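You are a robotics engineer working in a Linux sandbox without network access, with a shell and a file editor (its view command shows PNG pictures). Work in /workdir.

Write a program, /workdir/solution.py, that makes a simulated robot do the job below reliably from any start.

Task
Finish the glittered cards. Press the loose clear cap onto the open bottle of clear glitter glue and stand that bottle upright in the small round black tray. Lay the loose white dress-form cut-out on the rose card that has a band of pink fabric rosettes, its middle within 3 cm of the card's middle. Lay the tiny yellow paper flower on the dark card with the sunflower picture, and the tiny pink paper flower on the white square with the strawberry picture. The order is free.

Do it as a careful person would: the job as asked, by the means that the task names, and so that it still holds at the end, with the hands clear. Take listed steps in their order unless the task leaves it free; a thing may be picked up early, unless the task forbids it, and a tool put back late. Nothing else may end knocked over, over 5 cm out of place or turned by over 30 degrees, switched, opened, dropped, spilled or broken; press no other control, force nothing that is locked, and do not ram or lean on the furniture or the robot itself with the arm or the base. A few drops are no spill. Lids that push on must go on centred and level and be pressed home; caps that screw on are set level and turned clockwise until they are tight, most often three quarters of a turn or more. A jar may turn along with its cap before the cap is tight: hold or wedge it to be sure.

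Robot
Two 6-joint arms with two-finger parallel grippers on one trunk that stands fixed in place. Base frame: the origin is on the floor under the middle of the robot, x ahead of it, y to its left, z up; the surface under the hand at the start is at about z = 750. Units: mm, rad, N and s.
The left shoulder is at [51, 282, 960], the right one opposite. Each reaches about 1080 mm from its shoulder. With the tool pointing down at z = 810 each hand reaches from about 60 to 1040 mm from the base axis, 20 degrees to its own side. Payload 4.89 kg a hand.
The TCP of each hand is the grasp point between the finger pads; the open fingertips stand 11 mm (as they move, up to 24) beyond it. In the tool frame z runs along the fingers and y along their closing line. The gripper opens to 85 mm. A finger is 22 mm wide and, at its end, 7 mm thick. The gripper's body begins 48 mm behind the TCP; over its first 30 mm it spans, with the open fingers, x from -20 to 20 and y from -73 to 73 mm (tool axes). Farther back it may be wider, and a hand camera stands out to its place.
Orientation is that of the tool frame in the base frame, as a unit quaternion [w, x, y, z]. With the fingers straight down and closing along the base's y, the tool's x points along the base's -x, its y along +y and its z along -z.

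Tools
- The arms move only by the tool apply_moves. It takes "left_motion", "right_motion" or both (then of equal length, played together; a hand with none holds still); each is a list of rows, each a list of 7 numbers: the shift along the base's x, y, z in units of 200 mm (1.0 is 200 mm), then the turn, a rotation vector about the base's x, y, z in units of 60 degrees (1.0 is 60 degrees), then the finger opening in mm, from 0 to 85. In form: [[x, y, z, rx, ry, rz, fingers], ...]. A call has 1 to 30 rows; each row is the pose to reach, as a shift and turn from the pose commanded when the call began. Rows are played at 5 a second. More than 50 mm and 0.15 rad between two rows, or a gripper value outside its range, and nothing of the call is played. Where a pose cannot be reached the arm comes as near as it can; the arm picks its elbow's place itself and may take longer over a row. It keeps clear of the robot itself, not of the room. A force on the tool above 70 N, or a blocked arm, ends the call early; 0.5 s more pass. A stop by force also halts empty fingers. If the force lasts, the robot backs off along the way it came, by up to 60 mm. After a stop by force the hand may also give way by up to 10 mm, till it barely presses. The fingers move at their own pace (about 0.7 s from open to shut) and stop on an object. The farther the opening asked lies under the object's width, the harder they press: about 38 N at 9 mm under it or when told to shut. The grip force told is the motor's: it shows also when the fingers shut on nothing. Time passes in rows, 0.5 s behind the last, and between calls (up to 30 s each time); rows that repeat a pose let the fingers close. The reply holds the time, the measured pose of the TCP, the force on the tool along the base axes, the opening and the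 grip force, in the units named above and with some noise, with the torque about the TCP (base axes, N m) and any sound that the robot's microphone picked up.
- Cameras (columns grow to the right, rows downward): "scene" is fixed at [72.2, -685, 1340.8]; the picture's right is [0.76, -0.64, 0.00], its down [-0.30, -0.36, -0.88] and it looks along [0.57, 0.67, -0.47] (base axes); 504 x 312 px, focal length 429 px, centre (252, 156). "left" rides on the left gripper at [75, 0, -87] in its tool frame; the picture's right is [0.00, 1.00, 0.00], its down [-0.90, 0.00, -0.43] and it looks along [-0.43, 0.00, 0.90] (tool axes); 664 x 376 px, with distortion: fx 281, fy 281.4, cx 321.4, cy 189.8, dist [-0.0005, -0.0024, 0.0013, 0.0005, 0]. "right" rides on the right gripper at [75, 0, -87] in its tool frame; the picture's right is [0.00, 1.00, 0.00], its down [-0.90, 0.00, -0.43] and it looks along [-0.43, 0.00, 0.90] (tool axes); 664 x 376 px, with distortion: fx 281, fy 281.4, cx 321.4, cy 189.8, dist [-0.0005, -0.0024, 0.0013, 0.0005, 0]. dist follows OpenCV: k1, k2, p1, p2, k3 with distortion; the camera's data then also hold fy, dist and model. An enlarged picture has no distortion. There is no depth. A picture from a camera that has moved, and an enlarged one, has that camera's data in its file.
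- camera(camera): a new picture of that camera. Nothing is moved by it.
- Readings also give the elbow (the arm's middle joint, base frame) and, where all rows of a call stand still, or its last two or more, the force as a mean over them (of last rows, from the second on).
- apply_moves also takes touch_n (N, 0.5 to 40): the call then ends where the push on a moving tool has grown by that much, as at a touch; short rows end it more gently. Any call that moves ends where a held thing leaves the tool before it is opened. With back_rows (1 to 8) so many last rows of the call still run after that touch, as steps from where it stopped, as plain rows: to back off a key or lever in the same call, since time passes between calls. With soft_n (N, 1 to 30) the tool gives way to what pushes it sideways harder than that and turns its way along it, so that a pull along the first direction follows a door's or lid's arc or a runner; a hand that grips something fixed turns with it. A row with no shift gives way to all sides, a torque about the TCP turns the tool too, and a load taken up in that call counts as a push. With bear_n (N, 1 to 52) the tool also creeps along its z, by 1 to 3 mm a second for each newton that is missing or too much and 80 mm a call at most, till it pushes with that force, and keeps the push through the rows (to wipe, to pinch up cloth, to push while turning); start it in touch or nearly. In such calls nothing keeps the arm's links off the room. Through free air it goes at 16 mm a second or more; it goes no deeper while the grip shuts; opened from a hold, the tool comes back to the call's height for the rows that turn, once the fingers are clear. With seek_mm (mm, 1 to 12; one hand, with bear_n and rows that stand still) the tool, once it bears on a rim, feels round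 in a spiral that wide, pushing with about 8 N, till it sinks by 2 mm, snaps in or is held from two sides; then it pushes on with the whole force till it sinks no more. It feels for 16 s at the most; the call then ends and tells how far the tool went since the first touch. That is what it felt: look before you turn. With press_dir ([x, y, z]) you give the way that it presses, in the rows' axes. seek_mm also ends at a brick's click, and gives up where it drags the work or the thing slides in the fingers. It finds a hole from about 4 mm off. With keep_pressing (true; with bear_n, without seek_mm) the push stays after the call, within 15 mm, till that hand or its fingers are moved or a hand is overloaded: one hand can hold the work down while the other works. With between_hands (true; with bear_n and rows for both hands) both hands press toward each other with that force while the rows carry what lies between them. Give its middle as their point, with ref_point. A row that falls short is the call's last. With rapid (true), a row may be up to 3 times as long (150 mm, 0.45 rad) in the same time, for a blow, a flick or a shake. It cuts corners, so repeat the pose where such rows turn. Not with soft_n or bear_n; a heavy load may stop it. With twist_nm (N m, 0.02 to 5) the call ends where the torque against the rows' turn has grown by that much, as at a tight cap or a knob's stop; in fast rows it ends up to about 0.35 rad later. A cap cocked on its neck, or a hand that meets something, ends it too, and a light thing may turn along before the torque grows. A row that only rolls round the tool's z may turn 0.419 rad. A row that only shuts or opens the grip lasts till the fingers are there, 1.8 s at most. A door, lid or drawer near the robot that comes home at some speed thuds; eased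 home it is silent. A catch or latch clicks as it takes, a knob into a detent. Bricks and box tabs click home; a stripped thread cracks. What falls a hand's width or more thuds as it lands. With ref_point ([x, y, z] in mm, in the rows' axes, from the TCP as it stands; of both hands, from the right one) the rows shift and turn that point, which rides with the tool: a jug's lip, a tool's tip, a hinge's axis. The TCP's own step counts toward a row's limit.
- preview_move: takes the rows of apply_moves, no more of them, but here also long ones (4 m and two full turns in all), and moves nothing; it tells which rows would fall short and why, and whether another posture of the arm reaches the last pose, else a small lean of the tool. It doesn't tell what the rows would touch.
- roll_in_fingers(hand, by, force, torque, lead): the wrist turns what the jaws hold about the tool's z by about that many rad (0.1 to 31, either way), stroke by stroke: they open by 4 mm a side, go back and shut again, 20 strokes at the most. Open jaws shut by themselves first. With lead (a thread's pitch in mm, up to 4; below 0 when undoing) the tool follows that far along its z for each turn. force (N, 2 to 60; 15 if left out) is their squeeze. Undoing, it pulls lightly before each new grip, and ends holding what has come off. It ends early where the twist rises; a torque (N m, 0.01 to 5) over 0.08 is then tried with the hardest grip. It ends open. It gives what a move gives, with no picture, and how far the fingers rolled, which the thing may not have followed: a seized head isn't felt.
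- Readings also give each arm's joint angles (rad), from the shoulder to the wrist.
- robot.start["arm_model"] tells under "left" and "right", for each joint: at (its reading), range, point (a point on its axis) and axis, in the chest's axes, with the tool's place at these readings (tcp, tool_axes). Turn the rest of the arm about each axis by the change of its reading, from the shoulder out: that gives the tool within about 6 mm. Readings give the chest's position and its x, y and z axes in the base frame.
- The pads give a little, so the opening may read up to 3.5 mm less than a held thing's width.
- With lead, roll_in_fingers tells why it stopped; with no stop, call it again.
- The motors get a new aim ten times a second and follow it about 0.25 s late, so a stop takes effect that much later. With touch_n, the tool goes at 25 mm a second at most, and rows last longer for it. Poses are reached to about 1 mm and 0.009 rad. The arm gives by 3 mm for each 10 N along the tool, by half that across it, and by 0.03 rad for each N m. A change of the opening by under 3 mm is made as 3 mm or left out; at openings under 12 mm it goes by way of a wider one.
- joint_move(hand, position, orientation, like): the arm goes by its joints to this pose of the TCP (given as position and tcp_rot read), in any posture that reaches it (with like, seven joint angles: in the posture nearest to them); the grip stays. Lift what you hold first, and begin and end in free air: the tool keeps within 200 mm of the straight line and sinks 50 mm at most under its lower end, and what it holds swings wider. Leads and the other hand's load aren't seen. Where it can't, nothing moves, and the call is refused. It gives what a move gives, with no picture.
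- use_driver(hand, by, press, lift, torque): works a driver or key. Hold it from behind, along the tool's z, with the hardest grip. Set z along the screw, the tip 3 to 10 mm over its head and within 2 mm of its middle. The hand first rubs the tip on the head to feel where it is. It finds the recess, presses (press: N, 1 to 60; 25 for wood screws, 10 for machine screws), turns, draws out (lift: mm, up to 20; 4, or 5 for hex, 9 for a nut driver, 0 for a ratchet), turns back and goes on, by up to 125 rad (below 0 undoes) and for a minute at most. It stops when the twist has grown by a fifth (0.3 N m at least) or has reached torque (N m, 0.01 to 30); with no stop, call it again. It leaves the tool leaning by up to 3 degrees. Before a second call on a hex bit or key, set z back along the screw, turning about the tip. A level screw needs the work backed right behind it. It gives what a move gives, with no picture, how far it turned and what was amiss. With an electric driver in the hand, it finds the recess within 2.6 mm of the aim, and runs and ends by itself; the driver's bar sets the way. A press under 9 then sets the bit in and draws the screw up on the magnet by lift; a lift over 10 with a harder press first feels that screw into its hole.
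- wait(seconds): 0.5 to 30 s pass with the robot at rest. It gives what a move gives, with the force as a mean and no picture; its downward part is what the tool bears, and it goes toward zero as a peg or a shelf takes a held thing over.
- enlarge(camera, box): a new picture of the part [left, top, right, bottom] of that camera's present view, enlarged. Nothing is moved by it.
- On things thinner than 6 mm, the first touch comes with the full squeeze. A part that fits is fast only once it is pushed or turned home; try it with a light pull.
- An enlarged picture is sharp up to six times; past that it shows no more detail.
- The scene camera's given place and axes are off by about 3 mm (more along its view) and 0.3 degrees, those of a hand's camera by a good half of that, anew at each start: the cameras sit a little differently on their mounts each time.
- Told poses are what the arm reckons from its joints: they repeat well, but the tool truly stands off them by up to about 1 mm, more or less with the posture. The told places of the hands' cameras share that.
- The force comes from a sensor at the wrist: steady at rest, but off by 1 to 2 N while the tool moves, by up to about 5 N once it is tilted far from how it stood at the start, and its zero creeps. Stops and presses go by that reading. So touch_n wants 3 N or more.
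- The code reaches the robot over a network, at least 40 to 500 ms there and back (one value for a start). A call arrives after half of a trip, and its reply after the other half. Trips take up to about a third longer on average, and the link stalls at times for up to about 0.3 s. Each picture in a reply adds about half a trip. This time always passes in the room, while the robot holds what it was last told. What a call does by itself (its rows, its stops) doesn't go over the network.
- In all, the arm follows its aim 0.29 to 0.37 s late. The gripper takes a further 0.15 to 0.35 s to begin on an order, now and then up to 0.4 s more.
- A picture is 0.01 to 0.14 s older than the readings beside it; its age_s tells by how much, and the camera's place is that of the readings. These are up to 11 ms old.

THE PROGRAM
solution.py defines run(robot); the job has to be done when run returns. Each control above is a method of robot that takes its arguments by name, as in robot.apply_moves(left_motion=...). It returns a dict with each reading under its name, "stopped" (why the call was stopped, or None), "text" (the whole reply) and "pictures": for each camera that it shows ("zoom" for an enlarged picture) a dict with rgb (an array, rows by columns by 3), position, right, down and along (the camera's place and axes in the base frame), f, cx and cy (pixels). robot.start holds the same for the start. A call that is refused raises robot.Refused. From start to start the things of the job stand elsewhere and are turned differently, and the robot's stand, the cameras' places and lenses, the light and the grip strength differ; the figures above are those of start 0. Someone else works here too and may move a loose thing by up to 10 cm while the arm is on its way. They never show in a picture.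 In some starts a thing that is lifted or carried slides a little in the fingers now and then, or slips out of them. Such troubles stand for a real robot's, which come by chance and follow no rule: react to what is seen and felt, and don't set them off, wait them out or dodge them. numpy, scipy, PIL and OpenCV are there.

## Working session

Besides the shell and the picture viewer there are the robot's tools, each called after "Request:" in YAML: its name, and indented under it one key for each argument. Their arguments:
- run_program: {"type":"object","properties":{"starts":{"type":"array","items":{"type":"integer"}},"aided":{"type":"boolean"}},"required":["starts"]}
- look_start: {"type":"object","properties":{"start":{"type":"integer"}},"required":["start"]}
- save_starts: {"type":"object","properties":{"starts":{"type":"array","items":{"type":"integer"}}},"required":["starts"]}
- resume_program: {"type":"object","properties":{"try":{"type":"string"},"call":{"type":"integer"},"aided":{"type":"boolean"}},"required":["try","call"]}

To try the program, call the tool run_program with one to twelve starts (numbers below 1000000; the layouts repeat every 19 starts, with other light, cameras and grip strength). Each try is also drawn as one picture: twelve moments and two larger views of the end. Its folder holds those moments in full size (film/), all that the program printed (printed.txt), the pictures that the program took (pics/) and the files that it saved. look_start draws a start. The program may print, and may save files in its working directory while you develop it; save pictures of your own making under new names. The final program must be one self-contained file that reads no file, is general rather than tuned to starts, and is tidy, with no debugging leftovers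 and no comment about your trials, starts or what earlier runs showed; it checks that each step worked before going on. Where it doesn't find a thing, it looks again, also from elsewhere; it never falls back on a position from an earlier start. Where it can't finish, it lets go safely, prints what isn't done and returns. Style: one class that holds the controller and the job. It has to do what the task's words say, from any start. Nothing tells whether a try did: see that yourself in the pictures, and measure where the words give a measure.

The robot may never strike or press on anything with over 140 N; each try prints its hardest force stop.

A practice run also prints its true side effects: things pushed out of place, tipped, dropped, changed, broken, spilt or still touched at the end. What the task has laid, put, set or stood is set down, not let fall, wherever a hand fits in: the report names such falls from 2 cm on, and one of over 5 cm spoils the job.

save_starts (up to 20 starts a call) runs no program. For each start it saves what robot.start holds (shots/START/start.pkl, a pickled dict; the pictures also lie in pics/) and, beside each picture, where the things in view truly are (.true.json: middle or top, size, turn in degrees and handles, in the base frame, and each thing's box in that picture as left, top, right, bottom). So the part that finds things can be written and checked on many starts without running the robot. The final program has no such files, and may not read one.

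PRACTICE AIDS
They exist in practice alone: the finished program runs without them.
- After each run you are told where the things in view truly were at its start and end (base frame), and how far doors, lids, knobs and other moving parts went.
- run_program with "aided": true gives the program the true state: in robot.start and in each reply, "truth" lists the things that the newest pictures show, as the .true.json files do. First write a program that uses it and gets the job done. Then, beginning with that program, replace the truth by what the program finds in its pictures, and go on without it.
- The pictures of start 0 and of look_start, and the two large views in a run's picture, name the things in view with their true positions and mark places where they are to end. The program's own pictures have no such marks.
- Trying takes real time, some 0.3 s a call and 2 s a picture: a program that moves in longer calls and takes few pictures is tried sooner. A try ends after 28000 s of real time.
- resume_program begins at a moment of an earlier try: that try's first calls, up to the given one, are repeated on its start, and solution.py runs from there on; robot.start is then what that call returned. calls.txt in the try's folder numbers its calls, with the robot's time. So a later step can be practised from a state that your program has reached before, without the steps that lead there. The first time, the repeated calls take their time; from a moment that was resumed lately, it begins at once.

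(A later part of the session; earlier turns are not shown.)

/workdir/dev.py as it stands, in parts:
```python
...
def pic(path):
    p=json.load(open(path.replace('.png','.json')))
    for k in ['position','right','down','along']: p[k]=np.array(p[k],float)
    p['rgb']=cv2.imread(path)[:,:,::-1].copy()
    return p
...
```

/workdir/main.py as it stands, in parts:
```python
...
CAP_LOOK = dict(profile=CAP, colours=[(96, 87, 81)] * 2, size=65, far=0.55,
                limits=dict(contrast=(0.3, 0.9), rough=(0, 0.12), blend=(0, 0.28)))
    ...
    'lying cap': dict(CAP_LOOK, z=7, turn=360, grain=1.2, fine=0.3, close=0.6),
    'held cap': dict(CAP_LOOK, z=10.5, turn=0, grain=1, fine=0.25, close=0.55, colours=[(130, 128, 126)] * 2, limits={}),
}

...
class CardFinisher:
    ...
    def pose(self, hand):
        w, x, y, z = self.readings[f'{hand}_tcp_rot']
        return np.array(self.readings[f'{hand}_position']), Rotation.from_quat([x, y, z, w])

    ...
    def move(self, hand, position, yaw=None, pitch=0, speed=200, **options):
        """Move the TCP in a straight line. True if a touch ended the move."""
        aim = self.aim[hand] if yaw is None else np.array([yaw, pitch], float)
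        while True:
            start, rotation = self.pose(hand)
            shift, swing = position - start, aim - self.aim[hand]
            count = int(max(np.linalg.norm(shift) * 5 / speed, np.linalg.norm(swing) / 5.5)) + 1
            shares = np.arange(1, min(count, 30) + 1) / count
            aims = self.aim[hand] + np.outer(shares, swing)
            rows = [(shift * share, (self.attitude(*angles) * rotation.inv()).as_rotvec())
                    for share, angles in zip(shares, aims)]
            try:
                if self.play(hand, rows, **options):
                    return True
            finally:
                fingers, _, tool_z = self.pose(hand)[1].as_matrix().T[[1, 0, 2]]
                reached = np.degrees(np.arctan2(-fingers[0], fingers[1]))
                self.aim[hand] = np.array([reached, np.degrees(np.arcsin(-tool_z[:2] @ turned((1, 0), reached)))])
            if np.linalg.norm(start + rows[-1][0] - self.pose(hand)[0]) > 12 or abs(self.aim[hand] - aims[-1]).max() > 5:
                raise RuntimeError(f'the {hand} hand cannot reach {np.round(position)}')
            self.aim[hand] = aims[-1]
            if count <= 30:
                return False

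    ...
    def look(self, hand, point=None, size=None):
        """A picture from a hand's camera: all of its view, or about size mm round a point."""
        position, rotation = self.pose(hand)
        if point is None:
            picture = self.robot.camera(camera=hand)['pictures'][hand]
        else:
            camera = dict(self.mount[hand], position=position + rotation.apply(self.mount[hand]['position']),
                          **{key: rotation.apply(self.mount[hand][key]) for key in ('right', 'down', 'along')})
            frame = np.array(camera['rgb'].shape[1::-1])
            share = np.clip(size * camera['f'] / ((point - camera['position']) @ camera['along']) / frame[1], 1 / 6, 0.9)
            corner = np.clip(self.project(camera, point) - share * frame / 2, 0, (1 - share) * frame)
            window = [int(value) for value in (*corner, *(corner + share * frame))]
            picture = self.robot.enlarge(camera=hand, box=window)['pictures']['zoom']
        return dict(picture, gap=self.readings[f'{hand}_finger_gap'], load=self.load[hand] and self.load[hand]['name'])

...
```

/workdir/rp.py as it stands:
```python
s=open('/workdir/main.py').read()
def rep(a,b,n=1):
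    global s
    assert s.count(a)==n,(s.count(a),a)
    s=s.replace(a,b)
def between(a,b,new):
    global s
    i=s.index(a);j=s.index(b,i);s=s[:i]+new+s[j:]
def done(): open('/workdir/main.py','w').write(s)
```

```bash
cd /workdir; python - <<'E'
from rp import *
rep("""    'held cap': dict(CAP_LOOK, z=10.5, turn=0, grain=1, fine=0.25, close=0.55, colours=[(130, 128, 126)] * 2, limits={}),
""","""    'held cap': dict(CAP_LOOK, colours=[(130, 128, 126)] * 2, z=10.5, turn=0, grain=1, fine=0.25, close=0.55,
                     limits={}),
""")
rep("""            if np.linalg.norm(start + rows[-1][0] - self.pose(hand)[0]) > 12 or abs(self.aim[hand] - aims[-1]).max() > 5:
""","""            short = np.linalg.norm(start + rows[-1][0] - self.pose(hand)[0])
            if short > 12 or abs(self.aim[hand] - aims[-1]).max() > 5:
""")
rep("""            share = np.clip(size * camera['f'] / ((point - camera['position']) @ camera['along']) / frame[1], 1 / 6, 0.9)
""","""            depth = (point - camera['position']) @ camera['along']
            share = np.clip(size * camera['f'] / depth / frame[1], 1 / 6, 0.9)
""")
done()
E
awk 'length>120 {print FILENAME": "FNR": "length}' main.py; python -m pyflakes main.py 2>&1 | head; python - <<'E'
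import ast,re
s=open('/workdir/main.py').read(); t=ast.parse(s)
names=[n.name for n in ast.walk(t) if isinstance(n,ast.FunctionDef)]+[x.id for n in t.body if isinstance(n,ast.Assign) for x in n.targets]
print([n for n in names if len(re.findall(r'\b'+n+r'\b',s))<2])
print(sorted({(a,len(re.findall(r'self\.'+a+r'\b',s))) for a in re.findall(r'self\.(\w+) =',s)}))
E
sed -n 88,125p main.py; cp main.py solution.py
```

```text
python3.13: No module named pyflakes
['run', '__init__']
[('aim', 15), ('bias', 5), ('cap_may_be_on', 5), ('done', 6), ('doubted', 3), ('load', 20), ('lost', 4), ('mount', 5), ('opening', 10), ('places', 39), ('readings', 11), ('robot', 8), ('snapped', 5)]
    'lying bottle': dict(opening=38, closing=21, width=(23, 28), tips=4, along=-12),
    'cap': dict(opening=30, closing=3, width=(10.5, 16), tips=3, along=0),
    'lying cap': dict(opening=30, closing=3, width=(10.5, 16), tips=1, along=-5),
}

# Where each thing goes: its base, the spot in the base's own frame, and how far from the base's middle it may end.
GOALS = {
    'cap': dict(base='bottle'),
    'bottle': dict(base='tray', spot=(0, 0), within=25),
    'dress form': dict(base='rose card', spot=(8, -16), within=26),
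    'yellow flower': dict(base='sunflower card', spot=(0, 0), within=30),
    'pink flower': dict(base='strawberry square', spot=(0, 0), within=22),
}
# The radius of each base and the height of its surface over the desk.
BASES = {'tray': (42, 7), 'rose card': (70, 11), 'sunflower card': (56, 2), 'strawberry square': (40, 1)}
# How high over the desk a thing is carried, and how near its way may come to a tall one before it has to go higher.
CARRY_HEIGHTS = {'pink flower': 15, 'yellow flower': 15, 'dress form': 35, 'bottle': 35, 'cap': 35}
TALL = {'bottle': dict(near=100, height=100), 'rose card': dict(near=115, height=35), 'tray': dict(near=75, height=35),
        'cap': dict(near=40, height=35)}

SIDES = {'left': 1, 'right': -1}
REACH = 905          # of a hand that points down, from its arm's first axis
CROSSING = (240, 330, 410), (195, 250, 400)  # at each x, how far past the middle a hand gets before the arms meet
CRUISE_Z = 875       # the fingertips pass over bottles, the wrist under a desk lamp
SURVEY_Z = 1020
FINGER = 24          # the fingertips beyond the TCP, with the jaws at most half open
ARM_GIVE = 0.33      # along the tool, in mm for each newton
RUN_ON = 55          # how far a carrying hand goes on after it has lost its load
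NOZZLE = 82          # the open bottle's height
CAP_SEAT = 65        # the height of the seated cap's mouth over the bottle's foot
NEAREST_X = 235      # things are sought from here on, clear of the robot's own stand
TRIES = 4            # of a look or a part of a step
STEP_TRIES = 10


class CardFinisher:
    """Finds things with the hand cameras, moves them with guarded motions, and checks each result.
```

Request:
run_program:
  starts: [40,41,42,43,44,45,46,47,48,49]
  aided: false

```text
start 40: the program ran to its end; ended at 322 s after 148 calls; force stops 0; side effects: none; picture: runs/028_start40/film.png
truly, at the start (base frame, mm): glitter glue bottle middle [372.0, -241.0, 791.0], turned -149.0 degrees; paint tray top [834.0, 167.0, 757.0], turned -90.0 degrees; chipboard dress form middle [488.0, 80.0, 752.0], turned -90.0 degrees; rose card middle [775.0, 28.0, 758.0], turned -74.0 degrees; paper flower middle [530.0, -20.0, 753.0], turned -90.0 degrees; sunflower card middle [708.0, -99.0, 751.0], turned -92.0 degrees; paper flower middle [430.0, -20.0, 753.0], turned -90.0 degrees; strawberry card topper middle [826.0, -184.0, 750.0], turned -100.0 degrees; glitter glue cap middle [838.0, -325.0, 826.0], turned -102.0 degrees; coloured pencil middle [728.0, -321.0, 753.0], turned -168.0 degrees; glitter glue cap middle [850.0, -385.0, 826.0], turned -102.0 degrees; blush rosette middle [772.0, 240.0, 786.0]; paper pad middle [614.0, 246.0, 752.0], turned -110.0 degrees; card kit pack middle [662.0, 271.0, 756.0], turned -110.0 degrees; old card front middle [655.0, -415.0, 750.0], turned -94.0 degrees; powder jar lid middle [778.0, 230.0, 776.0], turned -90.0 degrees
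truly, at the end (base frame, mm): glitter glue bottle middle [833.0, 167.0, 798.0], turned -150.0 degrees; paint tray top [834.0, 167.0, 757.0], turned -90.0 degrees; chipboard dress form middle [785.0, 14.0, 762.0], turned -77.0 degrees; rose card middle [776.0, 28.0, 758.0], turned -74.0 degrees; paper flower middle [706.0, -101.0, 755.0], turned -89.0 degrees; sunflower card middle [708.0, -99.0, 751.0], turned -92.0 degrees; paper flower middle [825.0, -184.0, 753.0], turned -90.0 degrees; strawberry card topper middle [826.0, -184.0, 750.0], turned -100.0 degrees; glitter glue cap middle [838.0, -325.0, 826.0], turned -102.0 degrees; coloured pencil middle [728.0, -321.0, 753.0], turned -168.0 degrees; glitter glue cap middle [850.0, -385.0, 826.0], turned -102.0 degrees; blush rosette middle [772.0, 240.0, 786.0]; paper pad middle [614.0, 246.0, 752.0], turned -110.0 degrees; card kit pack middle [662.0, 271.0, 756.0], turned -110.0 degrees; old card front middle [655.0, -415.0, 750.0], turned -94.0 degrees; powder jar lid middle [778.0, 230.0, 776.0], turned -90.0 degrees
truly, parts that move: punch lever turns from 0 (shut) to 20 (open) degrees: -0 at the start, -0 to -0 on the way, -0 at the end; punch ram slides from 0 (shut) to 16 (open) mm: -0 at the start, -0 to -0 on the way, -0 at the end; control key slides from 0 (shut) to 3 (open) mm: -0 at the start, -0 to -0 on the way, -0 at the end; fn key slides from 0 (shut) to 3 (open) mm: -0 at the start, -0 to -0 on the way, -0 at the end; shift key slides from 0 (shut) to 3 (open) mm: -0 at the start, -0 to -0 on the way, -0 at the end; scale on key slides from 0 (shut) to 1 (open) mm: -0 at the start, -0 to -0 on the way, -0 at the end; front flap turns from 0 (shut) to 175 (open) degrees: -0 at the start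, -0 to -0 on the way, -0 at the end; scale tare key slides from 0 (shut) to 1 (open) mm: -0 at the start, -0 to -0 on the way, -0 at the end

start 41: the program ran to its end; ended at 332 s after 148 calls; force stops 0; side effects: none; picture: runs/028_start41/film.png
truly, at the start (base frame, mm): glitter glue bottle middle [467.0, -186.0, 791.0], turned -174.0 degrees; paint tray top [784.0, 167.0, 757.0], turned -90.0 degrees; chipboard dress form middle [438.0, 80.0, 752.0], turned -90.0 degrees; rose card middle [725.0, 28.0, 758.0], turned -74.0 degrees; paper flower middle [480.0, -20.0, 753.0], turned -90.0 degrees; sunflower card middle [658.0, -99.0, 751.0], turned -92.0 degrees; paper flower middle [380.0, -20.0, 753.0], turned -90.0 degrees; strawberry card topper middle [776.0, -184.0, 750.0], turned -100.0 degrees; chiffon rosette middle [508.0, -331.0, 755.0]; chiffon rosette middle [516.0, -270.0, 755.0]; old card front middle [605.0, -415.0, 750.0], turned -94.0 degrees; blush rosette middle [722.0, 240.0, 786.0]; coloured pencil middle [678.0, -321.0, 753.0], turned -168.0 degrees; paper pad middle [564.0, 246.0, 752.0], turned -110.0 degrees; card kit pack middle [612.0, 271.0, 756.0], turned -110.0 degrees; powder jar lid middle [728.0, 230.0, 776.0], turned -90.0 degrees
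truly, at the end (base frame, mm): glitter glue bottle middle [783.0, 167.0, 798.0], turned -174.0 degrees; paint tray top [784.0, 167.0, 757.0], turned -90.0 degrees; chipboard dress form middle [739.0, 13.0, 763.0], turned -74.0 degrees; rose card middle [726.0, 28.0, 758.0], turned -74.0 degrees; paper flower middle [657.0, -100.0, 755.0], turned -90.0 degrees; sunflower card middle [658.0, -99.0, 751.0], turned -92.0 degrees; paper flower middle [776.0, -183.0, 753.0], turned -90.0 degrees; strawberry card topper middle [776.0, -184.0, 750.0], turned -100.0 degrees; chiffon rosette middle [508.0, -331.0, 755.0]; chiffon rosette middle [516.0, -270.0, 755.0]; old card front middle [605.0, -415.0, 750.0], turned -94.0 degrees; glitter glue cap middle [783.0, 167.0, 832.0], turned -89.0 degrees; blush rosette middle [722.0, 240.0, 786.0]; coloured pencil middle [678.0, -321.0, 753.0], turned -168.0 degrees; paper pad middle [564.0, 246.0, 752.0], turned -110.0 degrees; card kit pack middle [612.0, 271.0, 756.0], turned -110.0 degrees
truly, parts that move: punch lever turns from 0 (shut) to 20 (open) degrees: -0 at the start, -0 to -0 on the way, -0 at the end; punch ram slides from 0 (shut) to 16 (open) mm: -0 at the start, -0 to -0 on the way, -0 at the end; control key slides from 0 (shut) to 3 (open) mm: -0 at the start, -0 to -0 on the way, -0 at the end; shift key slides from 0 (shut) to 3 (open) mm: -0 at the start, -0 to -0 on the way, -0 at the end; fn key slides from 0 (shut) to 3 (open) mm: -0 at the start, -0 to -0 on the way, -0 at the end; front flap turns from 0 (shut) to 175 (open) degrees: -0 at the start, -0 to -0 on the way, -0 at the end; scale tare key slides from 0 (shut) to 1 (open) mm: -0 at the start, -0 to -0 on the way, -0 at the end; space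 key slides from 0 (shut) to 3 (open) mm: -0 at the start, -0 to -0 on the way, -0 at the end

start 42: the program ran to its end; ended at 542 s after 323 calls; force stops 0; side effects: none; picture: runs/028_start42/film.png
truly, at the start (base frame, mm): glitter glue bottle middle [322.0, -160.0, 791.0], turned 71.0 degrees; paint tray top [784.0, 167.0, 757.0], turned -90.0 degrees; chipboard dress form middle [438.0, 80.0, 752.0], turned -90.0 degrees; rose card middle [725.0, 28.0, 758.0], turned -74.0 degrees; paper flower middle [480.0, -20.0, 753.0], turned -90.0 degrees; sunflower card middle [658.0, -99.0, 751.0], turned -92.0 degrees; paper flower middle [380.0, -20.0, 753.0], turned -90.0 degrees; strawberry card topper middle [776.0, -184.0, 750.0], turned -100.0 degrees; chiffon rosette middle [516.0, -270.0, 755.0]; chiffon rosette middle [508.0, -331.0, 755.0]; glitter glue cap middle [788.0, -325.0, 826.0], turned -102.0 degrees; coloured pencil middle [678.0, -321.0, 753.0], turned -168.0 degrees; old card front middle [605.0, -415.0, 750.0], turned -94.0 degrees; glitter glue cap middle [800.0, -385.0, 826.0], turned -102.0 degrees; blush rosette middle [722.0, 240.0, 786.0]; glitter glue bottle middle [788.0, -325.0, 791.0], turned -102.0 degrees
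truly, at the end (base frame, mm): glitter glue bottle middle [783.0, 166.0, 798.0], turned 72.0 degrees; paint tray top [784.0, 167.0, 757.0], turned -90.0 degrees; chipboard dress form middle [735.0, 9.0, 762.0], turned -77.0 degrees; rose card middle [724.0, 26.0, 758.0], turned -77.0 degrees; paper flower middle [658.0, -100.0, 755.0], turned -90.0 degrees; sunflower card middle [658.0, -100.0, 751.0], turned -92.0 degrees; paper flower middle [776.0, -185.0, 753.0], turned -89.0 degrees; strawberry card topper middle [776.0, -184.0, 750.0], turned -100.0 degrees; chiffon rosette middle [516.0, -270.0, 755.0]; chiffon rosette middle [508.0, -331.0, 755.0]; glitter glue cap middle [788.0, -325.0, 826.0], turned -102.0 degrees; coloured pencil middle [678.0, -321.0, 753.0], turned -168.0 degrees; old card front middle [605.0, -415.0, 750.0], turned -94.0 degrees; glitter glue cap middle [783.0, 166.0, 832.0], turned -90.0 degrees; glitter glue cap middle [800.0, -385.0, 826.0], turned -102.0 degrees; blush rosette middle [722.0, 240.0, 786.0]
truly, parts that move: punch lever turns from 0 (shut) to 20 (open) degrees: -0 at the start, -0 to -0 on the way, -0 at the end; punch ram slides from 0 (shut) to 16 (open) mm: -0 at the start, -0 to -0 on the way, -0 at the end; control key slides from 0 (shut) to 3 (open) mm: -0 at the start, -0 to -0 on the way, -0 at the end; fn key slides from 0 (shut) to 3 (open) mm: -0 at the start, -0 to -0 on the way, -0 at the end; shift key slides from 0 (shut) to 3 (open) mm: -0 at the start, -0 to -0 on the way, -0 at the end; scale on key slides from 0 (shut) to 1 (open) mm: -0 at the start, -0 to -0 on the way, -0 at the end; front flap turns from 0 (shut) to 175 (open) degrees: -0 at the start, -0 to -0 on the way, -0 at the end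; scale tare key slides from 0 (shut) to 1 (open) mm: -0 at the start, -0 to -0 on the way, -0 at the end
Setback: the dress form is not seen on the rose card.
Setback: the jaws missed the dress form.
Setback: the jaws missed the dress form.
Setback: the jaws missed the dress form.
Setback: the jaws missed the dress form.
Setback: the jaws missed the dress form.
Setback: the jaws missed the dress form.
Setback: the jaws missed the dress form.
Setback: the jaws missed the dress form.
Setback: the jaws missed the dress form.

start 43: the program ran to its end; ended at 317 s after 148 calls; force stops 0; side effects: none; picture: runs/028_start43/film.png
truly, at the start (base frame, mm): glitter glue bottle middle [414.0, -372.0, 791.0], turned 169.0 degrees; paint tray top [834.0, 67.0, 757.0], turned -90.0 degrees; chipboard dress form middle [488.0, -20.0, 752.0], turned -90.0 degrees; rose card middle [775.0, -72.0, 758.0], turned -74.0 degrees; paper flower middle [530.0, -120.0, 753.0], turned -90.0 degrees; sunflower card middle [708.0, -199.0, 751.0], turned -92.0 degrees; paper flower middle [430.0, -120.0, 753.0], turned -90.0 degrees; strawberry card topper middle [826.0, -284.0, 750.0], turned -100.0 degrees; blush rosette middle [772.0, 140.0, 786.0]; paper pad middle [614.0, 146.0, 752.0], turned -110.0 degrees; card kit pack middle [662.0, 171.0, 756.0], turned -110.0 degrees; powder jar lid middle [778.0, 130.0, 776.0], turned -90.0 degrees; cream rosette middle [736.0, 173.0, 767.0]; chipboard tag middle [760.0, 76.0, 756.0], turned -90.0 degrees; embossing powder jar middle [778.0, 130.0, 766.0], turned -90.0 degrees; chipboard ring middle [775.0, 62.0, 756.0], turned -90.0 degrees
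truly, at the end (base frame, mm): glitter glue bottle middle [832.0, 67.0, 798.0], turned 170.0 degrees; paint tray top [834.0, 67.0, 757.0], turned -90.0 degrees; chipboard dress form middle [787.0, -87.0, 763.0], turned -74.0 degrees; rose card middle [776.0, -72.0, 758.0], turned -74.0 degrees; paper flower middle [707.0, -201.0, 755.0], turned -90.0 degrees; sunflower card middle [708.0, -200.0, 751.0], turned -92.0 degrees; paper flower middle [828.0, -284.0, 753.0], turned -90.0 degrees; strawberry card topper middle [826.0, -284.0, 750.0], turned -100.0 degrees; blush rosette middle [772.0, 140.0, 786.0]; paper pad middle [614.0, 146.0, 752.0], turned -110.0 degrees; card kit pack middle [662.0, 171.0, 756.0], turned -110.0 degrees; powder jar lid middle [778.0, 130.0, 776.0], turned -90.0 degrees; cream rosette middle [736.0, 173.0, 767.0]; chipboard tag middle [760.0, 76.0, 756.0], turned -90.0 degrees; embossing powder jar middle [778.0, 130.0, 766.0], turned -90.0 degrees; chipboard ring middle [775.0, 62.0, 756.0], turned -90.0 degrees
truly, parts that move: punch lever turns from 0 (shut) to 20 (open) degrees: -0 at the start, -0 to -0 on the way, -0 at the end; punch ram slides from 0 (shut) to 16 (open) mm: -0 at the start, -0 to -0 on the way, -0 at the end; front flap turns from 0 (shut) to 175 (open) degrees: -0 at the start, -0 to -0 on the way, -0 at the end; control key slides from 0 (shut) to 3 (open) mm: -0 at the start, -0 to -0 on the way, -0 at the end; fn key slides from 0 (shut) to 3 (open) mm: -0 at the start, -0 to -0 on the way, -0 at the end; shift key slides from 0 (shut) to 3 (open) mm: -0 at the start, -0 to -0 on the way, -0 at the end; scale on key slides from 0 (shut) to 1 (open) mm: -0 at the start, -0 to -0 on the way, -0 at the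 end; caps lock key slides from 0 (shut) to 3 (open) mm: -0 at the start, -0 to -0 on the way, -0 at the end

start 44: the program ran to its end; ended at 783 s after 408 calls; force stops 0; side effects: none; picture: runs/028_start44/film.png
truly, at the start (base frame, mm): glitter glue bottle middle [464.0, -351.0, 791.0], turned 151.0 degrees; paint tray top [784.0, 117.0, 757.0], turned -90.0 degrees; chipboard dress form middle [438.0, 30.0, 752.0], turned -90.0 degrees; rose card middle [725.0, -22.0, 758.0], turned -74.0 degrees; paper flower middle [480.0, -70.0, 753.0], turned -90.0 degrees; sunflower card middle [658.0, -149.0, 751.0], turned -92.0 degrees; paper flower middle [380.0, -70.0, 753.0], turned -90.0 degrees; strawberry card topper middle [776.0, -234.0, 750.0], turned -100.0 degrees; paper pad middle [564.0, 196.0, 752.0], turned -110.0 degrees; blush rosette middle [722.0, 190.0, 786.0]; card kit pack middle [612.0, 221.0, 756.0], turned -110.0 degrees; powder jar lid middle [728.0, 180.0, 776.0], turned -90.0 degrees; left trim rosette middle [661.0, -1.0, 760.0]; chipboard tag middle [710.0, 126.0, 756.0], turned -90.0 degrees; cream rosette middle [686.0, 223.0, 767.0]; chipboard ring middle [725.0, 113.0, 756.0], turned -90.0 degrees
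truly, at the end (base frame, mm): glitter glue bottle middle [784.0, 117.0, 798.0], turned 151.0 degrees; paint tray top [784.0, 117.0, 757.0], turned -90.0 degrees; chipboard dress form middle [756.0, -28.0, 764.0], turned -92.0 degrees; rose card middle [725.0, -24.0, 758.0], turned -75.0 degrees; paper flower middle [656.0, -151.0, 755.0], turned -90.0 degrees; sunflower card middle [658.0, -150.0, 751.0], turned -92.0 degrees; paper flower middle [775.0, -235.0, 753.0], turned -90.0 degrees; strawberry card topper middle [776.0, -234.0, 750.0], turned -100.0 degrees; glitter glue cap middle [784.0, 117.0, 832.0], turned -90.0 degrees; paper pad middle [564.0, 196.0, 752.0], turned -110.0 degrees; blush rosette middle [722.0, 190.0, 786.0]; card kit pack middle [612.0, 221.0, 756.0], turned -110.0 degrees; powder jar lid middle [728.0, 180.0, 776.0], turned -90.0 degrees; chipboard tag middle [710.0, 126.0, 756.0], turned -90.0 degrees; left trim rosette middle [661.0, -3.0, 760.0]; cream rosette middle [686.0, 223.0, 767.0]
truly, parts that move: punch lever turns from 0 (shut) to 20 (open) degrees: -0 at the start, -0 to -0 on the way, -0 at the end; punch ram slides from 0 (shut) to 16 (open) mm: -0 at the start, -0 to -0 on the way, -0 at the end; control key slides from 0 (shut) to 3 (open) mm: -0 at the start, -0 to -0 on the way, -0 at the end; fn key slides from 0 (shut) to 3 (open) mm: -0 at the start, -0 to -0 on the way, -0 at the end; shift key slides from 0 (shut) to 3 (open) mm: -0 at the start, -0 to -0 on the way, -0 at the end; scale on key slides from 0 (shut) to 1 (open) mm: -0 at the start, -0 to -0 on the way, -0 at the end; caps lock key slides from 0 (shut) to 3 (open) mm: -0 at the start, -0 to -0 on the way, -0 at the end; front flap turns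 from 0 (shut) to 175 (open) degrees: -0 at the start, -0 to -0 on the way, -0 at the end
Setback: the dress form is not seen on the rose card.
Setback: the jaws missed the dress form.
Setback: the jaws missed the dress form.
Setback: the jaws missed the dress form.
Setback: the jaws missed the dress form.
Setback: the jaws missed the dress form.
Setback: the jaws missed the dress form.
Setback: the jaws missed the dress form.
Setback: the jaws missed the dress form.
Setback: the jaws missed the dress form.
Setback: the jaws missed the dress form.
Setback: the jaws missed the dress form.
Setback: the jaws missed the dress form.
Setback: the jaws missed the dress form.
Setback: the jaws missed the dress form.
Setback: the jaws missed the dress form.
Setback: the jaws missed the dress form.
Setback: the jaws missed the dress form.
Setback: the jaws missed the dress form.
Setback: the jaws missed the dress form.
Not done: the dress form is not on the rose card.

start 45: the program ran to its end; ended at 305 s after 148 calls; force stops 0; side effects: none; picture: runs/028_start45/film.png
truly, at the start (base frame, mm): glitter glue bottle middle [376.0, -86.0, 791.0], turned 180.0 degrees; paint tray top [784.0, 167.0, 757.0], turned -90.0 degrees; chipboard dress form middle [438.0, 80.0, 752.0], turned -90.0 degrees; rose card middle [725.0, 28.0, 758.0], turned -74.0 degrees; paper flower middle [480.0, -20.0, 753.0], turned -90.0 degrees; sunflower card middle [658.0, -99.0, 751.0], turned -92.0 degrees; paper flower middle [380.0, -20.0, 753.0], turned -90.0 degrees; strawberry card topper middle [776.0, -184.0, 750.0], turned -100.0 degrees; glitter glue cap middle [788.0, -325.0, 826.0], turned -102.0 degrees; paper pad middle [564.0, 246.0, 752.0],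 turned -110.0 degrees; card kit pack middle [612.0, 271.0, 756.0], turned -110.0 degrees; blush rosette middle [722.0, 240.0, 786.0]; cream rosette middle [686.0, 273.0, 767.0]; powder jar lid middle [728.0, 230.0, 776.0], turned -90.0 degrees; coloured pencil middle [678.0, -321.0, 753.0], turned -168.0 degrees; glitter glue cap middle [800.0, -385.0, 826.0], turned -102.0 degrees
truly, at the end (base frame, mm): glitter glue bottle middle [782.0, 166.0, 798.0], turned -119.0 degrees; paint tray top [784.0, 167.0, 757.0], turned -90.0 degrees; chipboard dress form middle [738.0, 12.0, 763.0], turned -74.0 degrees; rose card middle [725.0, 28.0, 758.0], turned -74.0 degrees; paper flower middle [658.0, -101.0, 755.0], turned -90.0 degrees; sunflower card middle [658.0, -100.0, 751.0], turned -91.0 degrees; paper flower middle [776.0, -185.0, 753.0], turned -91.0 degrees; strawberry card topper middle [776.0, -184.0, 750.0], turned -100.0 degrees; glitter glue cap middle [788.0, -325.0, 826.0], turned -102.0 degrees; paper pad middle [564.0, 246.0, 752.0], turned -110.0 degrees; card kit pack middle [612.0, 271.0, 756.0], turned -110.0 degrees; blush rosette middle [722.0, 240.0, 786.0]; cream rosette middle [686.0, 273.0, 767.0]; glitter glue cap middle [782.0, 166.0, 832.0], turned -45.0 degrees; powder jar lid middle [728.0, 230.0, 776.0], turned -90.0 degrees; coloured pencil middle [678.0, -321.0, 753.0], turned -168.0 degrees
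truly, parts that move: punch lever turns from 0 (shut) to 20 (open) degrees: -0 at the start, -0 to -0 on the way, -0 at the end; punch ram slides from 0 (shut) to 16 (open) mm: -0 at the start, -0 to -0 on the way, -0 at the end; front flap turns from 0 (shut) to 175 (open) degrees: -0 at the start, -0 to -0 on the way, -0 at the end; control key slides from 0 (shut) to 3 (open) mm: -0 at the start, -0 to -0 on the way, -0 at the end; fn key slides from 0 (shut) to 3 (open) mm: -0 at the start, -0 to -0 on the way, -0 at the end; shift key slides from 0 (shut) to 3 (open) mm: -0 at the start, -0 to -0 on the way, -0 at the end; scale on key slides from 0 (shut) to 1 (open) mm: -0 at the start, -0 to -0 on the way, -0 at the end; scale tare key slides from 0 (shut) to 1 (open) mm: -0 at the start, -0 to -0 on the way, -0 at the end

start 46: the program ran to its end; ended at 299 s after 148 calls; force stops 0; side effects: none; picture: runs/028_start46/film.png
truly, at the start (base frame, mm): glitter glue bottle middle [312.0, -228.0, 791.0], turned -91.0 degrees; paint tray top [834.0, 217.0, 757.0], turned -90.0 degrees; chipboard dress form middle [488.0, 130.0, 752.0], turned -90.0 degrees; paper flower middle [530.0, 30.0, 753.0], turned -90.0 degrees; sunflower card middle [708.0, -49.0, 751.0], turned -92.0 degrees; paper flower middle [430.0, 30.0, 753.0], turned -90.0 degrees; strawberry card topper middle [826.0, -134.0, 750.0], turned -100.0 degrees; chiffon rosette middle [566.0, -220.0, 755.0]; chiffon rosette middle [558.0, -281.0, 755.0]; glitter glue cap middle [450.0, -150.0, 760.0], turned -90.0 degrees; left trim rosette middle [711.0, 99.0, 760.0]; middle trim rosette middle [721.0, 63.0, 761.0]; blush rosette middle [772.0, 290.0, 786.0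]; paper pad middle [614.0, 296.0, 752.0], turned -110.0 degrees; chipboard tag middle [760.0, 226.0, 756.0], turned -90.0 degrees; front flap middle [772.0, 84.0, 760.0], turned to -0.0 degrees (shut 0.0, open 175.0)
truly, at the end (base frame, mm): glitter glue bottle middle [832.0, 217.0, 798.0], turned -98.0 degrees; paint tray top [834.0, 217.0, 757.0], turned -90.0 degrees; chipboard dress form middle [787.0, 63.0, 763.0], turned -76.0 degrees; rose card middle [776.0, 78.0, 758.0], turned -74.0 degrees; paper flower middle [707.0, -51.0, 755.0], turned -90.0 degrees; sunflower card middle [708.0, -49.0, 751.0], turned -92.0 degrees; paper flower middle [825.0, -133.0, 753.0], turned -89.0 degrees; strawberry card topper middle [826.0, -134.0, 750.0], turned -100.0 degrees; chiffon rosette middle [566.0, -220.0, 755.0]; chiffon rosette middle [558.0, -281.0, 755.0]; left trim rosette middle [711.0, 99.0, 760.0]; middle trim rosette middle [721.0, 63.0, 761.0]; blush rosette middle [772.0, 290.0, 786.0]; paper pad middle [614.0, 296.0, 752.0], turned -110.0 degrees; chipboard tag middle [760.0, 226.0, 756.0], turned -90.0 degrees; front flap middle [772.0, 84.0, 760.0], turned to -0.0 degrees (shut 0.0, open 175.0)
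truly, parts that move: front flap turns from 0 (shut) to 175 (open) degrees: -0 at the start, -0 to -0 on the way, -0 at the end; punch lever turns from 0 (shut) to 20 (open) degrees: -0 at the start, -0 to -0 on the way, -0 at the end; punch ram slides from 0 (shut) to 16 (open) mm: -0 at the start, -0 to -0 on the way, -0 at the end; control key slides from 0 (shut) to 3 (open) mm: -0 at the start, -0 to -0 on the way, -0 at the end; fn key slides from 0 (shut) to 3 (open) mm: -0 at the start, -0 to -0 on the way, -0 at the end; shift key slides from 0 (shut) to 3 (open) mm: -0 at the start, -0 to -0 on the way, -0 at the end; scale tare key slides from 0 (shut) to 1 (open) mm: -0 at the start, -0 to -0 on the way, -0 at the end; space key slides from 0 (shut) to 3 (open) mm: -0 at the start, -0 to -0 on the way, -0 at the end

start 47: the program ran to its end; ended at 311 s after 150 calls; force stops 0; side effects: none; picture: runs/028_start47/film.png
truly, at the start (base frame, mm): glitter glue bottle middle [459.0, 133.0, 791.0], turned -54.0 degrees; paint tray top [834.0, 267.0, 757.0], turned -90.0 degrees; chipboard dress form middle [488.0, 180.0, 752.0], turned -90.0 degrees; paper flower middle [530.0, 80.0, 753.0], turned -90.0 degrees; sunflower card middle [708.0, 1.0, 751.0], turned -92.0 degrees; paper flower middle [430.0, 80.0, 753.0], turned -90.0 degrees; strawberry card topper middle [826.0, -84.0, 750.0], turned -100.0 degrees; paper pad middle [614.0, 346.0, 752.0], turned -110.0 degrees; card kit pack middle [662.0, 371.0, 756.0], turned -110.0 degrees; chiffon rosette middle [566.0, -170.0, 755.0]; blush rosette middle [772.0, 340.0, 786.0]; cream rosette middle [736.0, 373.0, 767.0]; glitter glue cap middle [450.0, -100.0, 760.0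], turned -90.0 degrees; chiffon rosette middle [558.0, -231.0, 755.0]; powder jar lid middle [778.0, 330.0, 776.0], turned -90.0 degrees; chipboard tag middle [760.0, 276.0, 756.0], turned -90.0 degrees
truly, at the end (base frame, mm): glitter glue bottle middle [833.0, 265.0, 798.0], turned -83.0 degrees; paint tray top [834.0, 267.0, 757.0], turned -90.0 degrees; chipboard dress form middle [786.0, 112.0, 762.0], turned -76.0 degrees; paper flower middle [707.0, -2.0, 755.0], turned -90.0 degrees; sunflower card middle [708.0, 1.0, 751.0], turned -92.0 degrees; paper flower middle [824.0, -83.0, 754.0], turned -90.0 degrees; strawberry card topper middle [826.0, -84.0, 750.0], turned -100.0 degrees; paper pad middle [614.0, 346.0, 752.0], turned -110.0 degrees; card kit pack middle [662.0, 371.0, 756.0], turned -110.0 degrees; chiffon rosette middle [566.0, -170.0, 755.0]; blush rosette middle [772.0, 340.0, 786.0]; glitter glue cap middle [833.0, 265.0, 832.0], turned -119.0 degrees; cream rosette middle [736.0, 373.0, 767.0]; chiffon rosette middle [558.0, -231.0, 755.0]; powder jar lid middle [778.0, 330.0, 776.0], turned -90.0 degrees; chipboard tag middle [760.0, 276.0, 756.0], turned -90.0 degrees
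truly, parts that move: punch lever turns from 0 (shut) to 20 (open) degrees: -0 at the start, -0 to -0 on the way, -0 at the end; punch ram slides from 0 (shut) to 16 (open) mm: -0 at the start, -0 to -0 on the way, -0 at the end; front flap turns from 0 (shut) to 175 (open) degrees: -0 at the start, -0 to -0 on the way, -0 at the end; control key slides from 0 (shut) to 3 (open) mm: -0 at the start, -0 to -0 on the way, -0 at the end; fn key slides from 0 (shut) to 3 (open) mm: -0 at the start, -0 to -0 on the way, -0 at the end; shift key slides from 0 (shut) to 3 (open) mm: -0 at the start, -0 to -0 on the way, -0 at the end; scale on key slides from 0 (shut) to 1 (open) mm: -0 at the start, -0 to -0 on the way, -0 at the end; scale tare key slides from 0 (shut) to 1 (open) mm: -0 at the start, -0 to -0 on the way, -0 at the end

start 48: the program ran to its end; ended at 341 s after 148 calls; force stops 0; side effects: none; picture: runs/028_start48/film.png
truly, at the start (base frame, mm): glitter glue bottle middle [543.0, -112.0, 791.0], turned -145.0 degrees; paint tray top [884.0, 67.0, 757.0], turned -90.0 degrees; chipboard dress form middle [538.0, -20.0, 752.0], turned -90.0 degrees; paper flower middle [580.0, -120.0, 753.0], turned -90.0 degrees; sunflower card middle [758.0, -199.0, 751.0], turned -92.0 degrees; paper flower middle [480.0, -120.0, 753.0], turned -90.0 degrees; strawberry card topper middle [876.0, -284.0, 750.0], turned -100.0 degrees; paper pad middle [664.0, 146.0, 752.0], turned -110.0 degrees; glitter glue cap middle [500.0, -300.0, 760.0], turned -90.0 degrees; chiffon rosette middle [616.0, -370.0, 755.0]; card kit pack middle [712.0, 171.0, 756.0], turned -110.0 degrees; chiffon rosette middle [608.0, -431.0, 755.0];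 punch lever middle [718.0, 325.0, 806.0], turned to -0.0 degrees (shut 0.0, open 20.0); cream rosette middle [786.0, 173.0, 767.0]; blush rosette middle [822.0, 140.0, 786.0]; punch ram middle [715.0, 325.0, 786.0], slid to -0.0 (shut 0.0, open 16.0)
truly, at the end (base frame, mm): glitter glue bottle middle [883.0, 66.0, 798.0], turned -131.0 degrees; paint tray top [884.0, 67.0, 757.0], turned -90.0 degrees; chipboard dress form middle [835.0, -88.0, 762.0], turned -74.0 degrees; rose card middle [826.0, -72.0, 758.0], turned -74.0 degrees; paper flower middle [757.0, -201.0, 755.0], turned -89.0 degrees; sunflower card middle [758.0, -200.0, 751.0], turned -92.0 degrees; paper flower middle [876.0, -285.0, 753.0], turned -91.0 degrees; strawberry card topper middle [876.0, -284.0, 750.0], turned -100.0 degrees; paper pad middle [664.0, 146.0, 752.0], turned -110.0 degrees; card kit pack middle [712.0, 171.0, 756.0], turned -110.0 degrees; chiffon rosette middle [616.0, -370.0, 755.0]; chiffon rosette middle [608.0, -431.0, 755.0]; punch lever middle [718.0, 325.0, 806.0], turned to -0.0 degrees (shut 0.0, open 20.0); cream rosette middle [786.0, 173.0, 767.0]; blush rosette middle [822.0, 140.0, 786.0]; left trim rosette middle [761.0, -51.0, 760.0]
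truly, parts that move: punch lever turns from 0 (shut) to 20 (open) degrees: -0 at the start, -0 to -0 on the way, -0 at the end; punch ram slides from 0 (shut) to 16 (open) mm: -0 at the start, -0 to -0 on the way, -0 at the end; front flap turns from 0 (shut) to 175 (open) degrees: -0 at the start, -0 to -0 on the way, -0 at the end; control key slides from 0 (shut) to 3 (open) mm: -0 at the start, -0 to -0 on the way, -0 at the end; fn key slides from 0 (shut) to 3 (open) mm: -0 at the start, -0 to -0 on the way, -0 at the end; shift key slides from 0 (shut) to 3 (open) mm: -0 at the start, -0 to -0 on the way, -0 at the end; scale tare key slides from 0 (shut) to 1 (open) mm: -0 at the start, -0 to -0 on the way, -0 at the end; space key slides from 0 (shut) to 3 (open) mm: -0 at the start, -0 to -0 on the way, -0 at the end

start 49: the program ran to its end; ended at 382 s after 163 calls; force stops 0; side effects: none; picture: runs/028_start49/film.png
truly, at the start (base frame, mm): glitter glue bottle middle [349.0, -202.0, 791.0], turned 176.0 degrees; paint tray top [784.0, 267.0, 757.0], turned -90.0 degrees; chipboard dress form middle [438.0, 180.0, 752.0], turned -90.0 degrees; paper flower middle [480.0, 80.0, 753.0], turned -90.0 degrees; sunflower card middle [658.0, 1.0, 751.0], turned -92.0 degrees; strawberry card topper middle [776.0, -84.0, 750.0], turned -100.0 degrees; blush rosette middle [722.0, 340.0, 786.0]; powder jar lid middle [728.0, 330.0, 776.0], turned -90.0 degrees; chipboard tag middle [710.0, 276.0, 756.0], turned -90.0 degrees; embossing powder jar middle [728.0, 330.0, 766.0], turned -90.0 degrees; chipboard ring middle [725.0, 263.0, 756.0], turned -90.0 degrees; cream rosette middle [686.0, 373.0, 767.0]; craft plate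 middle [732.0, 319.0, 752.0], turned -57.0 degrees; card kit pack middle [612.0, 371.0, 756.0], turned -110.0 degrees; left trim rosette middle [661.0, 149.0, 760.0]; glitter pot lid middle [787.0, 338.0, 771.0], turned -90.0 degrees
truly, at the end (base frame, mm): glitter glue bottle middle [784.0, 265.0, 798.0], turned 173.0 degrees; paint tray top [784.0, 267.0, 757.0], turned -90.0 degrees; chipboard dress form middle [737.0, 113.0, 763.0], turned -75.0 degrees; paper flower middle [657.0, -2.0, 755.0], turned -90.0 degrees; sunflower card middle [658.0, 1.0, 751.0], turned -92.0 degrees; paper flower middle [776.0, -85.0, 753.0], turned -73.0 degrees; strawberry card topper middle [776.0, -84.0, 750.0], turned -100.0 degrees; glitter glue cap middle [784.0, 265.0, 832.0], turned -111.0 degrees; blush rosette middle [722.0, 340.0, 786.0]; powder jar lid middle [728.0, 330.0, 776.0], turned -90.0 degrees; chipboard tag middle [710.0, 276.0, 756.0], turned -90.0 degrees; embossing powder jar middle [728.0, 330.0, 766.0], turned -90.0 degrees; chipboard ring middle [725.0, 263.0, 756.0], turned -90.0 degrees; cream rosette middle [686.0, 373.0, 767.0]; craft plate middle [732.0, 319.0, 752.0], turned -57.0 degrees; card kit pack middle [612.0, 371.0, 756.0], turned -110.0 degrees
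truly, parts that move: punch lever turns from 0 (shut) to 20 (open) degrees: -0 at the start, -0 to -0 on the way, -0 at the end; punch ram slides from 0 (shut) to 16 (open) mm: -0 at the start, -0 to -0 on the way, -0 at the end; control key slides from 0 (shut) to 3 (open) mm: -0 at the start, -0 to -0 on the way, -0 at the end; fn key slides from 0 (shut) to 3 (open) mm: -0 at the start, -0 to -0 on the way, -0 at the end; shift key slides from 0 (shut) to 3 (open) mm: -0 at the start, -0 to -0 on the way, -0 at the end; scale on key slides from 0 (shut) to 1 (open) mm: -0 at the start, -0 to -0 on the way, -0 at the end; caps lock key slides from 0 (shut) to 3 (open) mm: -0 at the start, -0 to -0 on the way, -0 at the end; front flap turns from 0 (shut) to 175 (open) degrees: -0 at the start, -0 to -0 on the way, -0 at the end
Setback: the pink flower slipped out of the fingers.
```

```bash
cd /workdir; ls runs/028_start42 ; ls runs/028_start42/pics | grep png | tr '\n' ' '; echo; ls runs/028_start44/pics | grep png | tr '\n' ' '; sed -n 55,100p runs/028_start42/calls.txt | tr '\n' ';'; cat mont.py; sed -n 1,60p dev.py
```

```text
calls.txt
film
film.png
pics
printed.txt
solution.py
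000_left.png 000_right.png 000_scene.png 005_left.png 008_right.png 011_left.png 014_right.png 019_zoom.png 022_zoom.png 024_zoom.png 035_zoom.png 037_zoom.png 053_zoom.png 055_zoom.png 065_zoom.png 073_zoom.png 075_zoom.png 077_zoom.png 080_zoom.png 090_zoom.png 093_zoom.png 095_zoom.png 097_zoom.png 099_zoom.png 102_zoom.png 104_zoom.png 106_zoom.png 114_zoom.png 116_zoom.png 118_left.png 121_zoom.png 123_zoom.png 125_zoom.png 127_zoom.png 129_left.png 131_zoom.png 133_zoom.png 136_zoom.png 138_zoom.png 140_zoom.png 150_zoom.png 152_zoom.png 154_zoom.png 157_zoom.png 159_zoom.png 161_left.png 163_zoom.png 173_zoom.png 175_zoom.png 177_zoom.png 179_zoom.png 182_zoom.png 184_left.png 186_zoom.png 196_zoom.png 198_zoom.png 200_left.png 202_zoom.png 212_zoom.png 215_zoom.png 225_zoom.png 227_zoom.png 237_zoom.png 239_zoom.png 241_zoom.png 251_zoom.png 253_zoom.png 263_zoom.png 265_zoom.png 278_zoom.png 280_zoom.png 295_zoom.png 297_zoom.png 299_zoom.png 302_zoom.png 317_zoom.png 319_zoom.png 324_zoom.png 326_zoom.png 328_zoom.png 330_zoom.png 339_zoom.png 347_zoom.png 349_zoom.png 354_zoom.png 356_zoom.png 358_zoom.png 360_zoom.png 
000_left.png 000_right.png 000_scene.png 005_left.png 008_right.png 011_left.png 014_right.png 020_zoom.png 023_zoom.png 025_zoom.png 036_zoom.png 038_zoom.png 055_zoom.png 057_zoom.png 067_zoom.png 075_zoom.png 078_zoom.png 084_zoom.png 086_zoom.png 096_zoom.png 100_zoom.png 102_zoom.png 104_zoom.png 106_zoom.png 108_zoom.png 111_zoom.png 113_zoom.png 121_zoom.png 123_zoom.png 125_right.png 128_zoom.png 130_zoom.png 132_right.png 134_zoom.png 136_zoom.png 138_zoom.png 141_zoom.png 143_zoom.png 145_zoom.png 147_right.png 149_zoom.png 151_zoom.png 153_right.png 156_zoom.png 158_zoom.png 168_zoom.png 170_zoom.png 172_right.png 174_zoom.png 177_zoom.png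 179_right.png 181_zoom.png 183_zoom.png 193_zoom.png 195_zoom.png 205_zoom.png 207_zoom.png 217_zoom.png 219_zoom.png 229_zoom.png 231_zoom.png 241_zoom.png 243_zoom.png 253_zoom.png 255_zoom.png 265_zoom.png 267_zoom.png 277_zoom.png 279_zoom.png 294_zoom.png 296_zoom.png 298_zoom.png 300_zoom.png 315_zoom.png 317_zoom.png 323_zoom.png 325_zoom.png 330_zoom.png 332_zoom.png 342_zoom.png 344_zoom.png 354_zoom.png 356_zoom.png 365_zoom.png 367_zoom.png 377_zoom.png 379_zoom.png 389_zoom.png 391_zoom.png 400_zoom.png 402_zoom.png 412_zoom.png 414_zoom.png 423_zoom.png 425_zoom.png 435_zoom.png 437_zoom.png 446_zoom.png 448_zoom.png 450_zoom.png 453_zoom.png 55 138.8 s apply_moves;56 138.8 s enlarge;57 140.2 s apply_moves;58 140.3 s enlarge;59 141.9 s apply_moves;60 141.9 s enlarge;61 144.5 s apply_moves;62 144.6 s enlarge;63 146.3 s apply_moves;64 151.0 s apply_moves;65 153.5 s apply_moves;66 154.3 s apply_moves;67 156.8 s apply_moves;68 158.3 s apply_moves;69 162.1 s apply_moves;70 162.2 s enlarge;71 163.9 s apply_moves;72 165.2 s apply_moves;73 165.3 s enlarge;74 166.9 s apply_moves;75 166.9 s enlarge;76 168.5 s apply_moves;77 168.6 s enlarge;78 170.2 s apply_moves;79 170.2 s enlarge;80 171.8 s apply_moves;81 171.9 s enlarge;82 173.5 s apply_moves;83 173.5 s enlarge;84 175.1 s apply_moves;85 175.2 s enlarge;86 179.6 s apply_moves;87 181.4 s apply_moves;88 183.1 s apply_moves;89 184.4 s apply_moves;90 185.8 s apply_moves;91 187.3 s apply_moves;92 187.4 s enlarge;93 188.6 s apply_moves;94 188.7 s enlarge;95 190.3 s apply_moves;96 190.4 s camera;97 192.0 s apply_moves;98 192.1 s enlarge;99 193.3 s apply_moves;100 193.4 s enlarge;import sys,glob
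from PIL import Image,ImageDraw
def mont(files,out,cols=2,scale=1):
    ims=[Image.open(f).convert('RGB') for f in files]
    ims=[i.resize((int(i.width*scale),int(i.height*scale)),Image.LANCZOS) if scale!=1 else i for i in ims]
    w=max(i.width for i in ims);h=max(i.height for i in ims)
    M=Image.new('RGB',(w*cols,h*((len(ims)+cols-1)//cols)))
    for k,(i,f) in enumerate(zip(ims,files)):
        M.paste(i,(k%cols*w,k//cols*h));ImageDraw.Draw(M).text((k%cols*w+3,k//cols*h+2),'/'.join(f.split('/')[-3:]),fill=(0,255,0))
    M.save(out)
if __name__=='__main__':
    mont(sys.argv[4:],sys.argv[1],int(sys.argv[2]),float(sys.argv[3]))
import json,pickle,numpy as np,cv2
def load(s): return pickle.load(open(f'shots/{s}/start.pkl','rb'))
def ray(p,u,v):
    d=np.array(p['along'])+np.array(p['right'])*(u-p['cx'])/p['f']+np.array(p['down'])*(v-p['cy'])/p.get('fy',p['f'])
    return np.array(p['position'],float),d/np.linalg.norm(d)
def tri(rs):
    A=np.zeros((3,3));b=np.zeros(3)
    for o,d in rs:
        M=np.eye(3)-np.outer(d,d);A+=M;b+=M@o
    return np.linalg.solve(A,b)
def truth(s):
    out={}
    for c in ['scene','left','right']:
        for t in json.load(open(f'shots/{s}/pics/000_{c}.true.json'))['things']:
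            out[(t['name'],tuple(t.get('centre',t.get('top'))))]=t
    return list(out.values())
def off(s):
    t=[t for t in truth(s) if t['name']=='paint tray'][0]
    return np.array(t['top'])-[884,167,757]
def pic(path):
    p=json.load(open(path.replace('.png','.json')))
    for k in ['position','right','down','along']: p[k]=np.array(p[k],float)
    p['rgb']=cv2.imread(path)[:,:,::-1].copy()
    return p
def proj(p,P):
    d=np.array(P,float)-p['position'];z=d@p['along']
    return np.stack([p['cx']+p['f']*(d@p['right'])/z,p['cy']+p.get('fy',p['f'])*(d@p['down'])/z],-1)
def onz(p,u,v,z):
    o,d=ray(p,u,v);return o+d*(z-o[2])/d[2]
import glob
def data():
    out={}
    for f in sorted(glob.glob('runs/*/data.pkl')):
        out[f.split('/')[1]]=pickle.load(open(f,'rb'))
    return out
def ortho(p,c,half,z,res):
    g=np.arange(-half,half+res/2,res);Y,X=np.meshgrid(c[1]+g,c[0]+g)
    uv=proj(p,np.stack([X,Y,np.full_like(X,z)],-1)).astype(np.float32)
    return cv2.remap(p['rgb'],uv[...,0],uv[...,1],cv2.INTER_LINEAR)
def save(path,im): cv2.imwrite(path,np.ascontiguousarray(im[:,:,::-1]))
import re,os
def looks(run):
    """pictures of a debug run with gap/load attached"""
    fs=sorted((f for f in glob.glob(f'runs/{run}/pics/*.png') if not os.path.basename(f).startswith('000')),key=lambda f:int(os.path.basename(f).split('_')[0]))
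    L=[l for l in open(f'runs/{run}/log.txt') if re.match(r'\s*[\d.]+ look ',l)]
    out=[]
    for f,l in zip(fs,L):
        m=re.match(r'\s*([\d.]+) look (\d+) (\w+) (\d*) ([\d.]+) (.*)',l)
        p=pic(f);p.update(gap=float(m[5]),load=None if m[6]=='None' else m[6],size=int(m[4] or 0),hand=m[3],n=int(m[2]),file=f,t=float(m[1]))
        out.append(p)
    return out
```

```bash
cd /workdir; A=runs/028_start42/pics; B=runs/028_start44/pics; python mont.py /tmp/a.png 3 0.7 $A/{055,065,073,075,077,080,090,093,095}_zoom.png $B/{086,096,100,102,104,106}_zoom.png; python - <<'E'
from dev import *
for r,ns in (('028_start42',(53,55,65,73,75,77,80,90,93,95)),('028_start44',(84,86,96,100,102,104,106))):
    for n in ns:
        p=pic(f'runs/{r}/pics/{n:03d}_zoom.png'); print(r,n,p['position'].round(0),round(p['f']))
E
sed -n 62,80p runs/028_start44/calls.txt | tr '\n' ';'; echo; sed -n 80,100p runs/028_start44/calls.txt | tr '\n' ';'
```

```text
028_start42 53 [722. 162. 963.] 549
028_start42 55 [ 266. -159.  963.] 517
028_start42 65 [709. 166. 919.] 464
028_start42 73 [729. 166. 962.] 496
028_start42 75 [729. 166. 963.] 547
028_start42 77 [663.  25. 964.] 388
028_start42 80 [383.  79. 962.] 612
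028_start42 90 [654. -11. 897.] 310
028_start42 93 [671.  26. 962.] 385
028_start42 95 [654. -10. 962.] 406
028_start44 84 [667. -24. 962.] 386
028_start44 86 [383.  30. 963.] 614
028_start44 96 [650. -60. 896.] 310
028_start44 100 [668. -24. 963.] 387
028_start44 102 [652. -62. 962.] 407
028_start44 104 [668. -25. 962.] 386
028_start44 106 [651. -60. 963.] 408
62 168.5 s apply_moves;63 168.8 s enlarge;64 171.7 s apply_moves;65 172.0 s enlarge;66 174.2 s apply_moves;67 179.1 s apply_moves;68 181.8 s apply_moves;69 183.0 s apply_moves;70 185.2 s apply_moves;71 186.8 s apply_moves;72 190.9 s apply_moves;73 191.3 s enlarge;74 193.4 s apply_moves;75 194.9 s apply_moves;76 195.2 s enlarge;77 197.2 s apply_moves;78 197.6 s enlarge;79 199.5 s apply_moves;80 199.9 s enlarge;
80 199.9 s enlarge;81 201.8 s apply_moves;82 202.1 s enlarge;83 204.0 s apply_moves;84 204.4 s enlarge;85 206.4 s apply_moves;86 206.8 s enlarge;87 208.7 s apply_moves;88 209.2 s enlarge;89 214.3 s apply_moves;90 216.3 s apply_moves;91 218.2 s apply_moves;92 219.7 s apply_moves;93 221.4 s apply_moves;94 223.3 s apply_moves;95 223.6 s enlarge;96 225.1 s apply_moves;97 225.5 s enlarge;98 227.5 s apply_moves;99 227.8 s camera;100 229.9 s apply_moves;
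```

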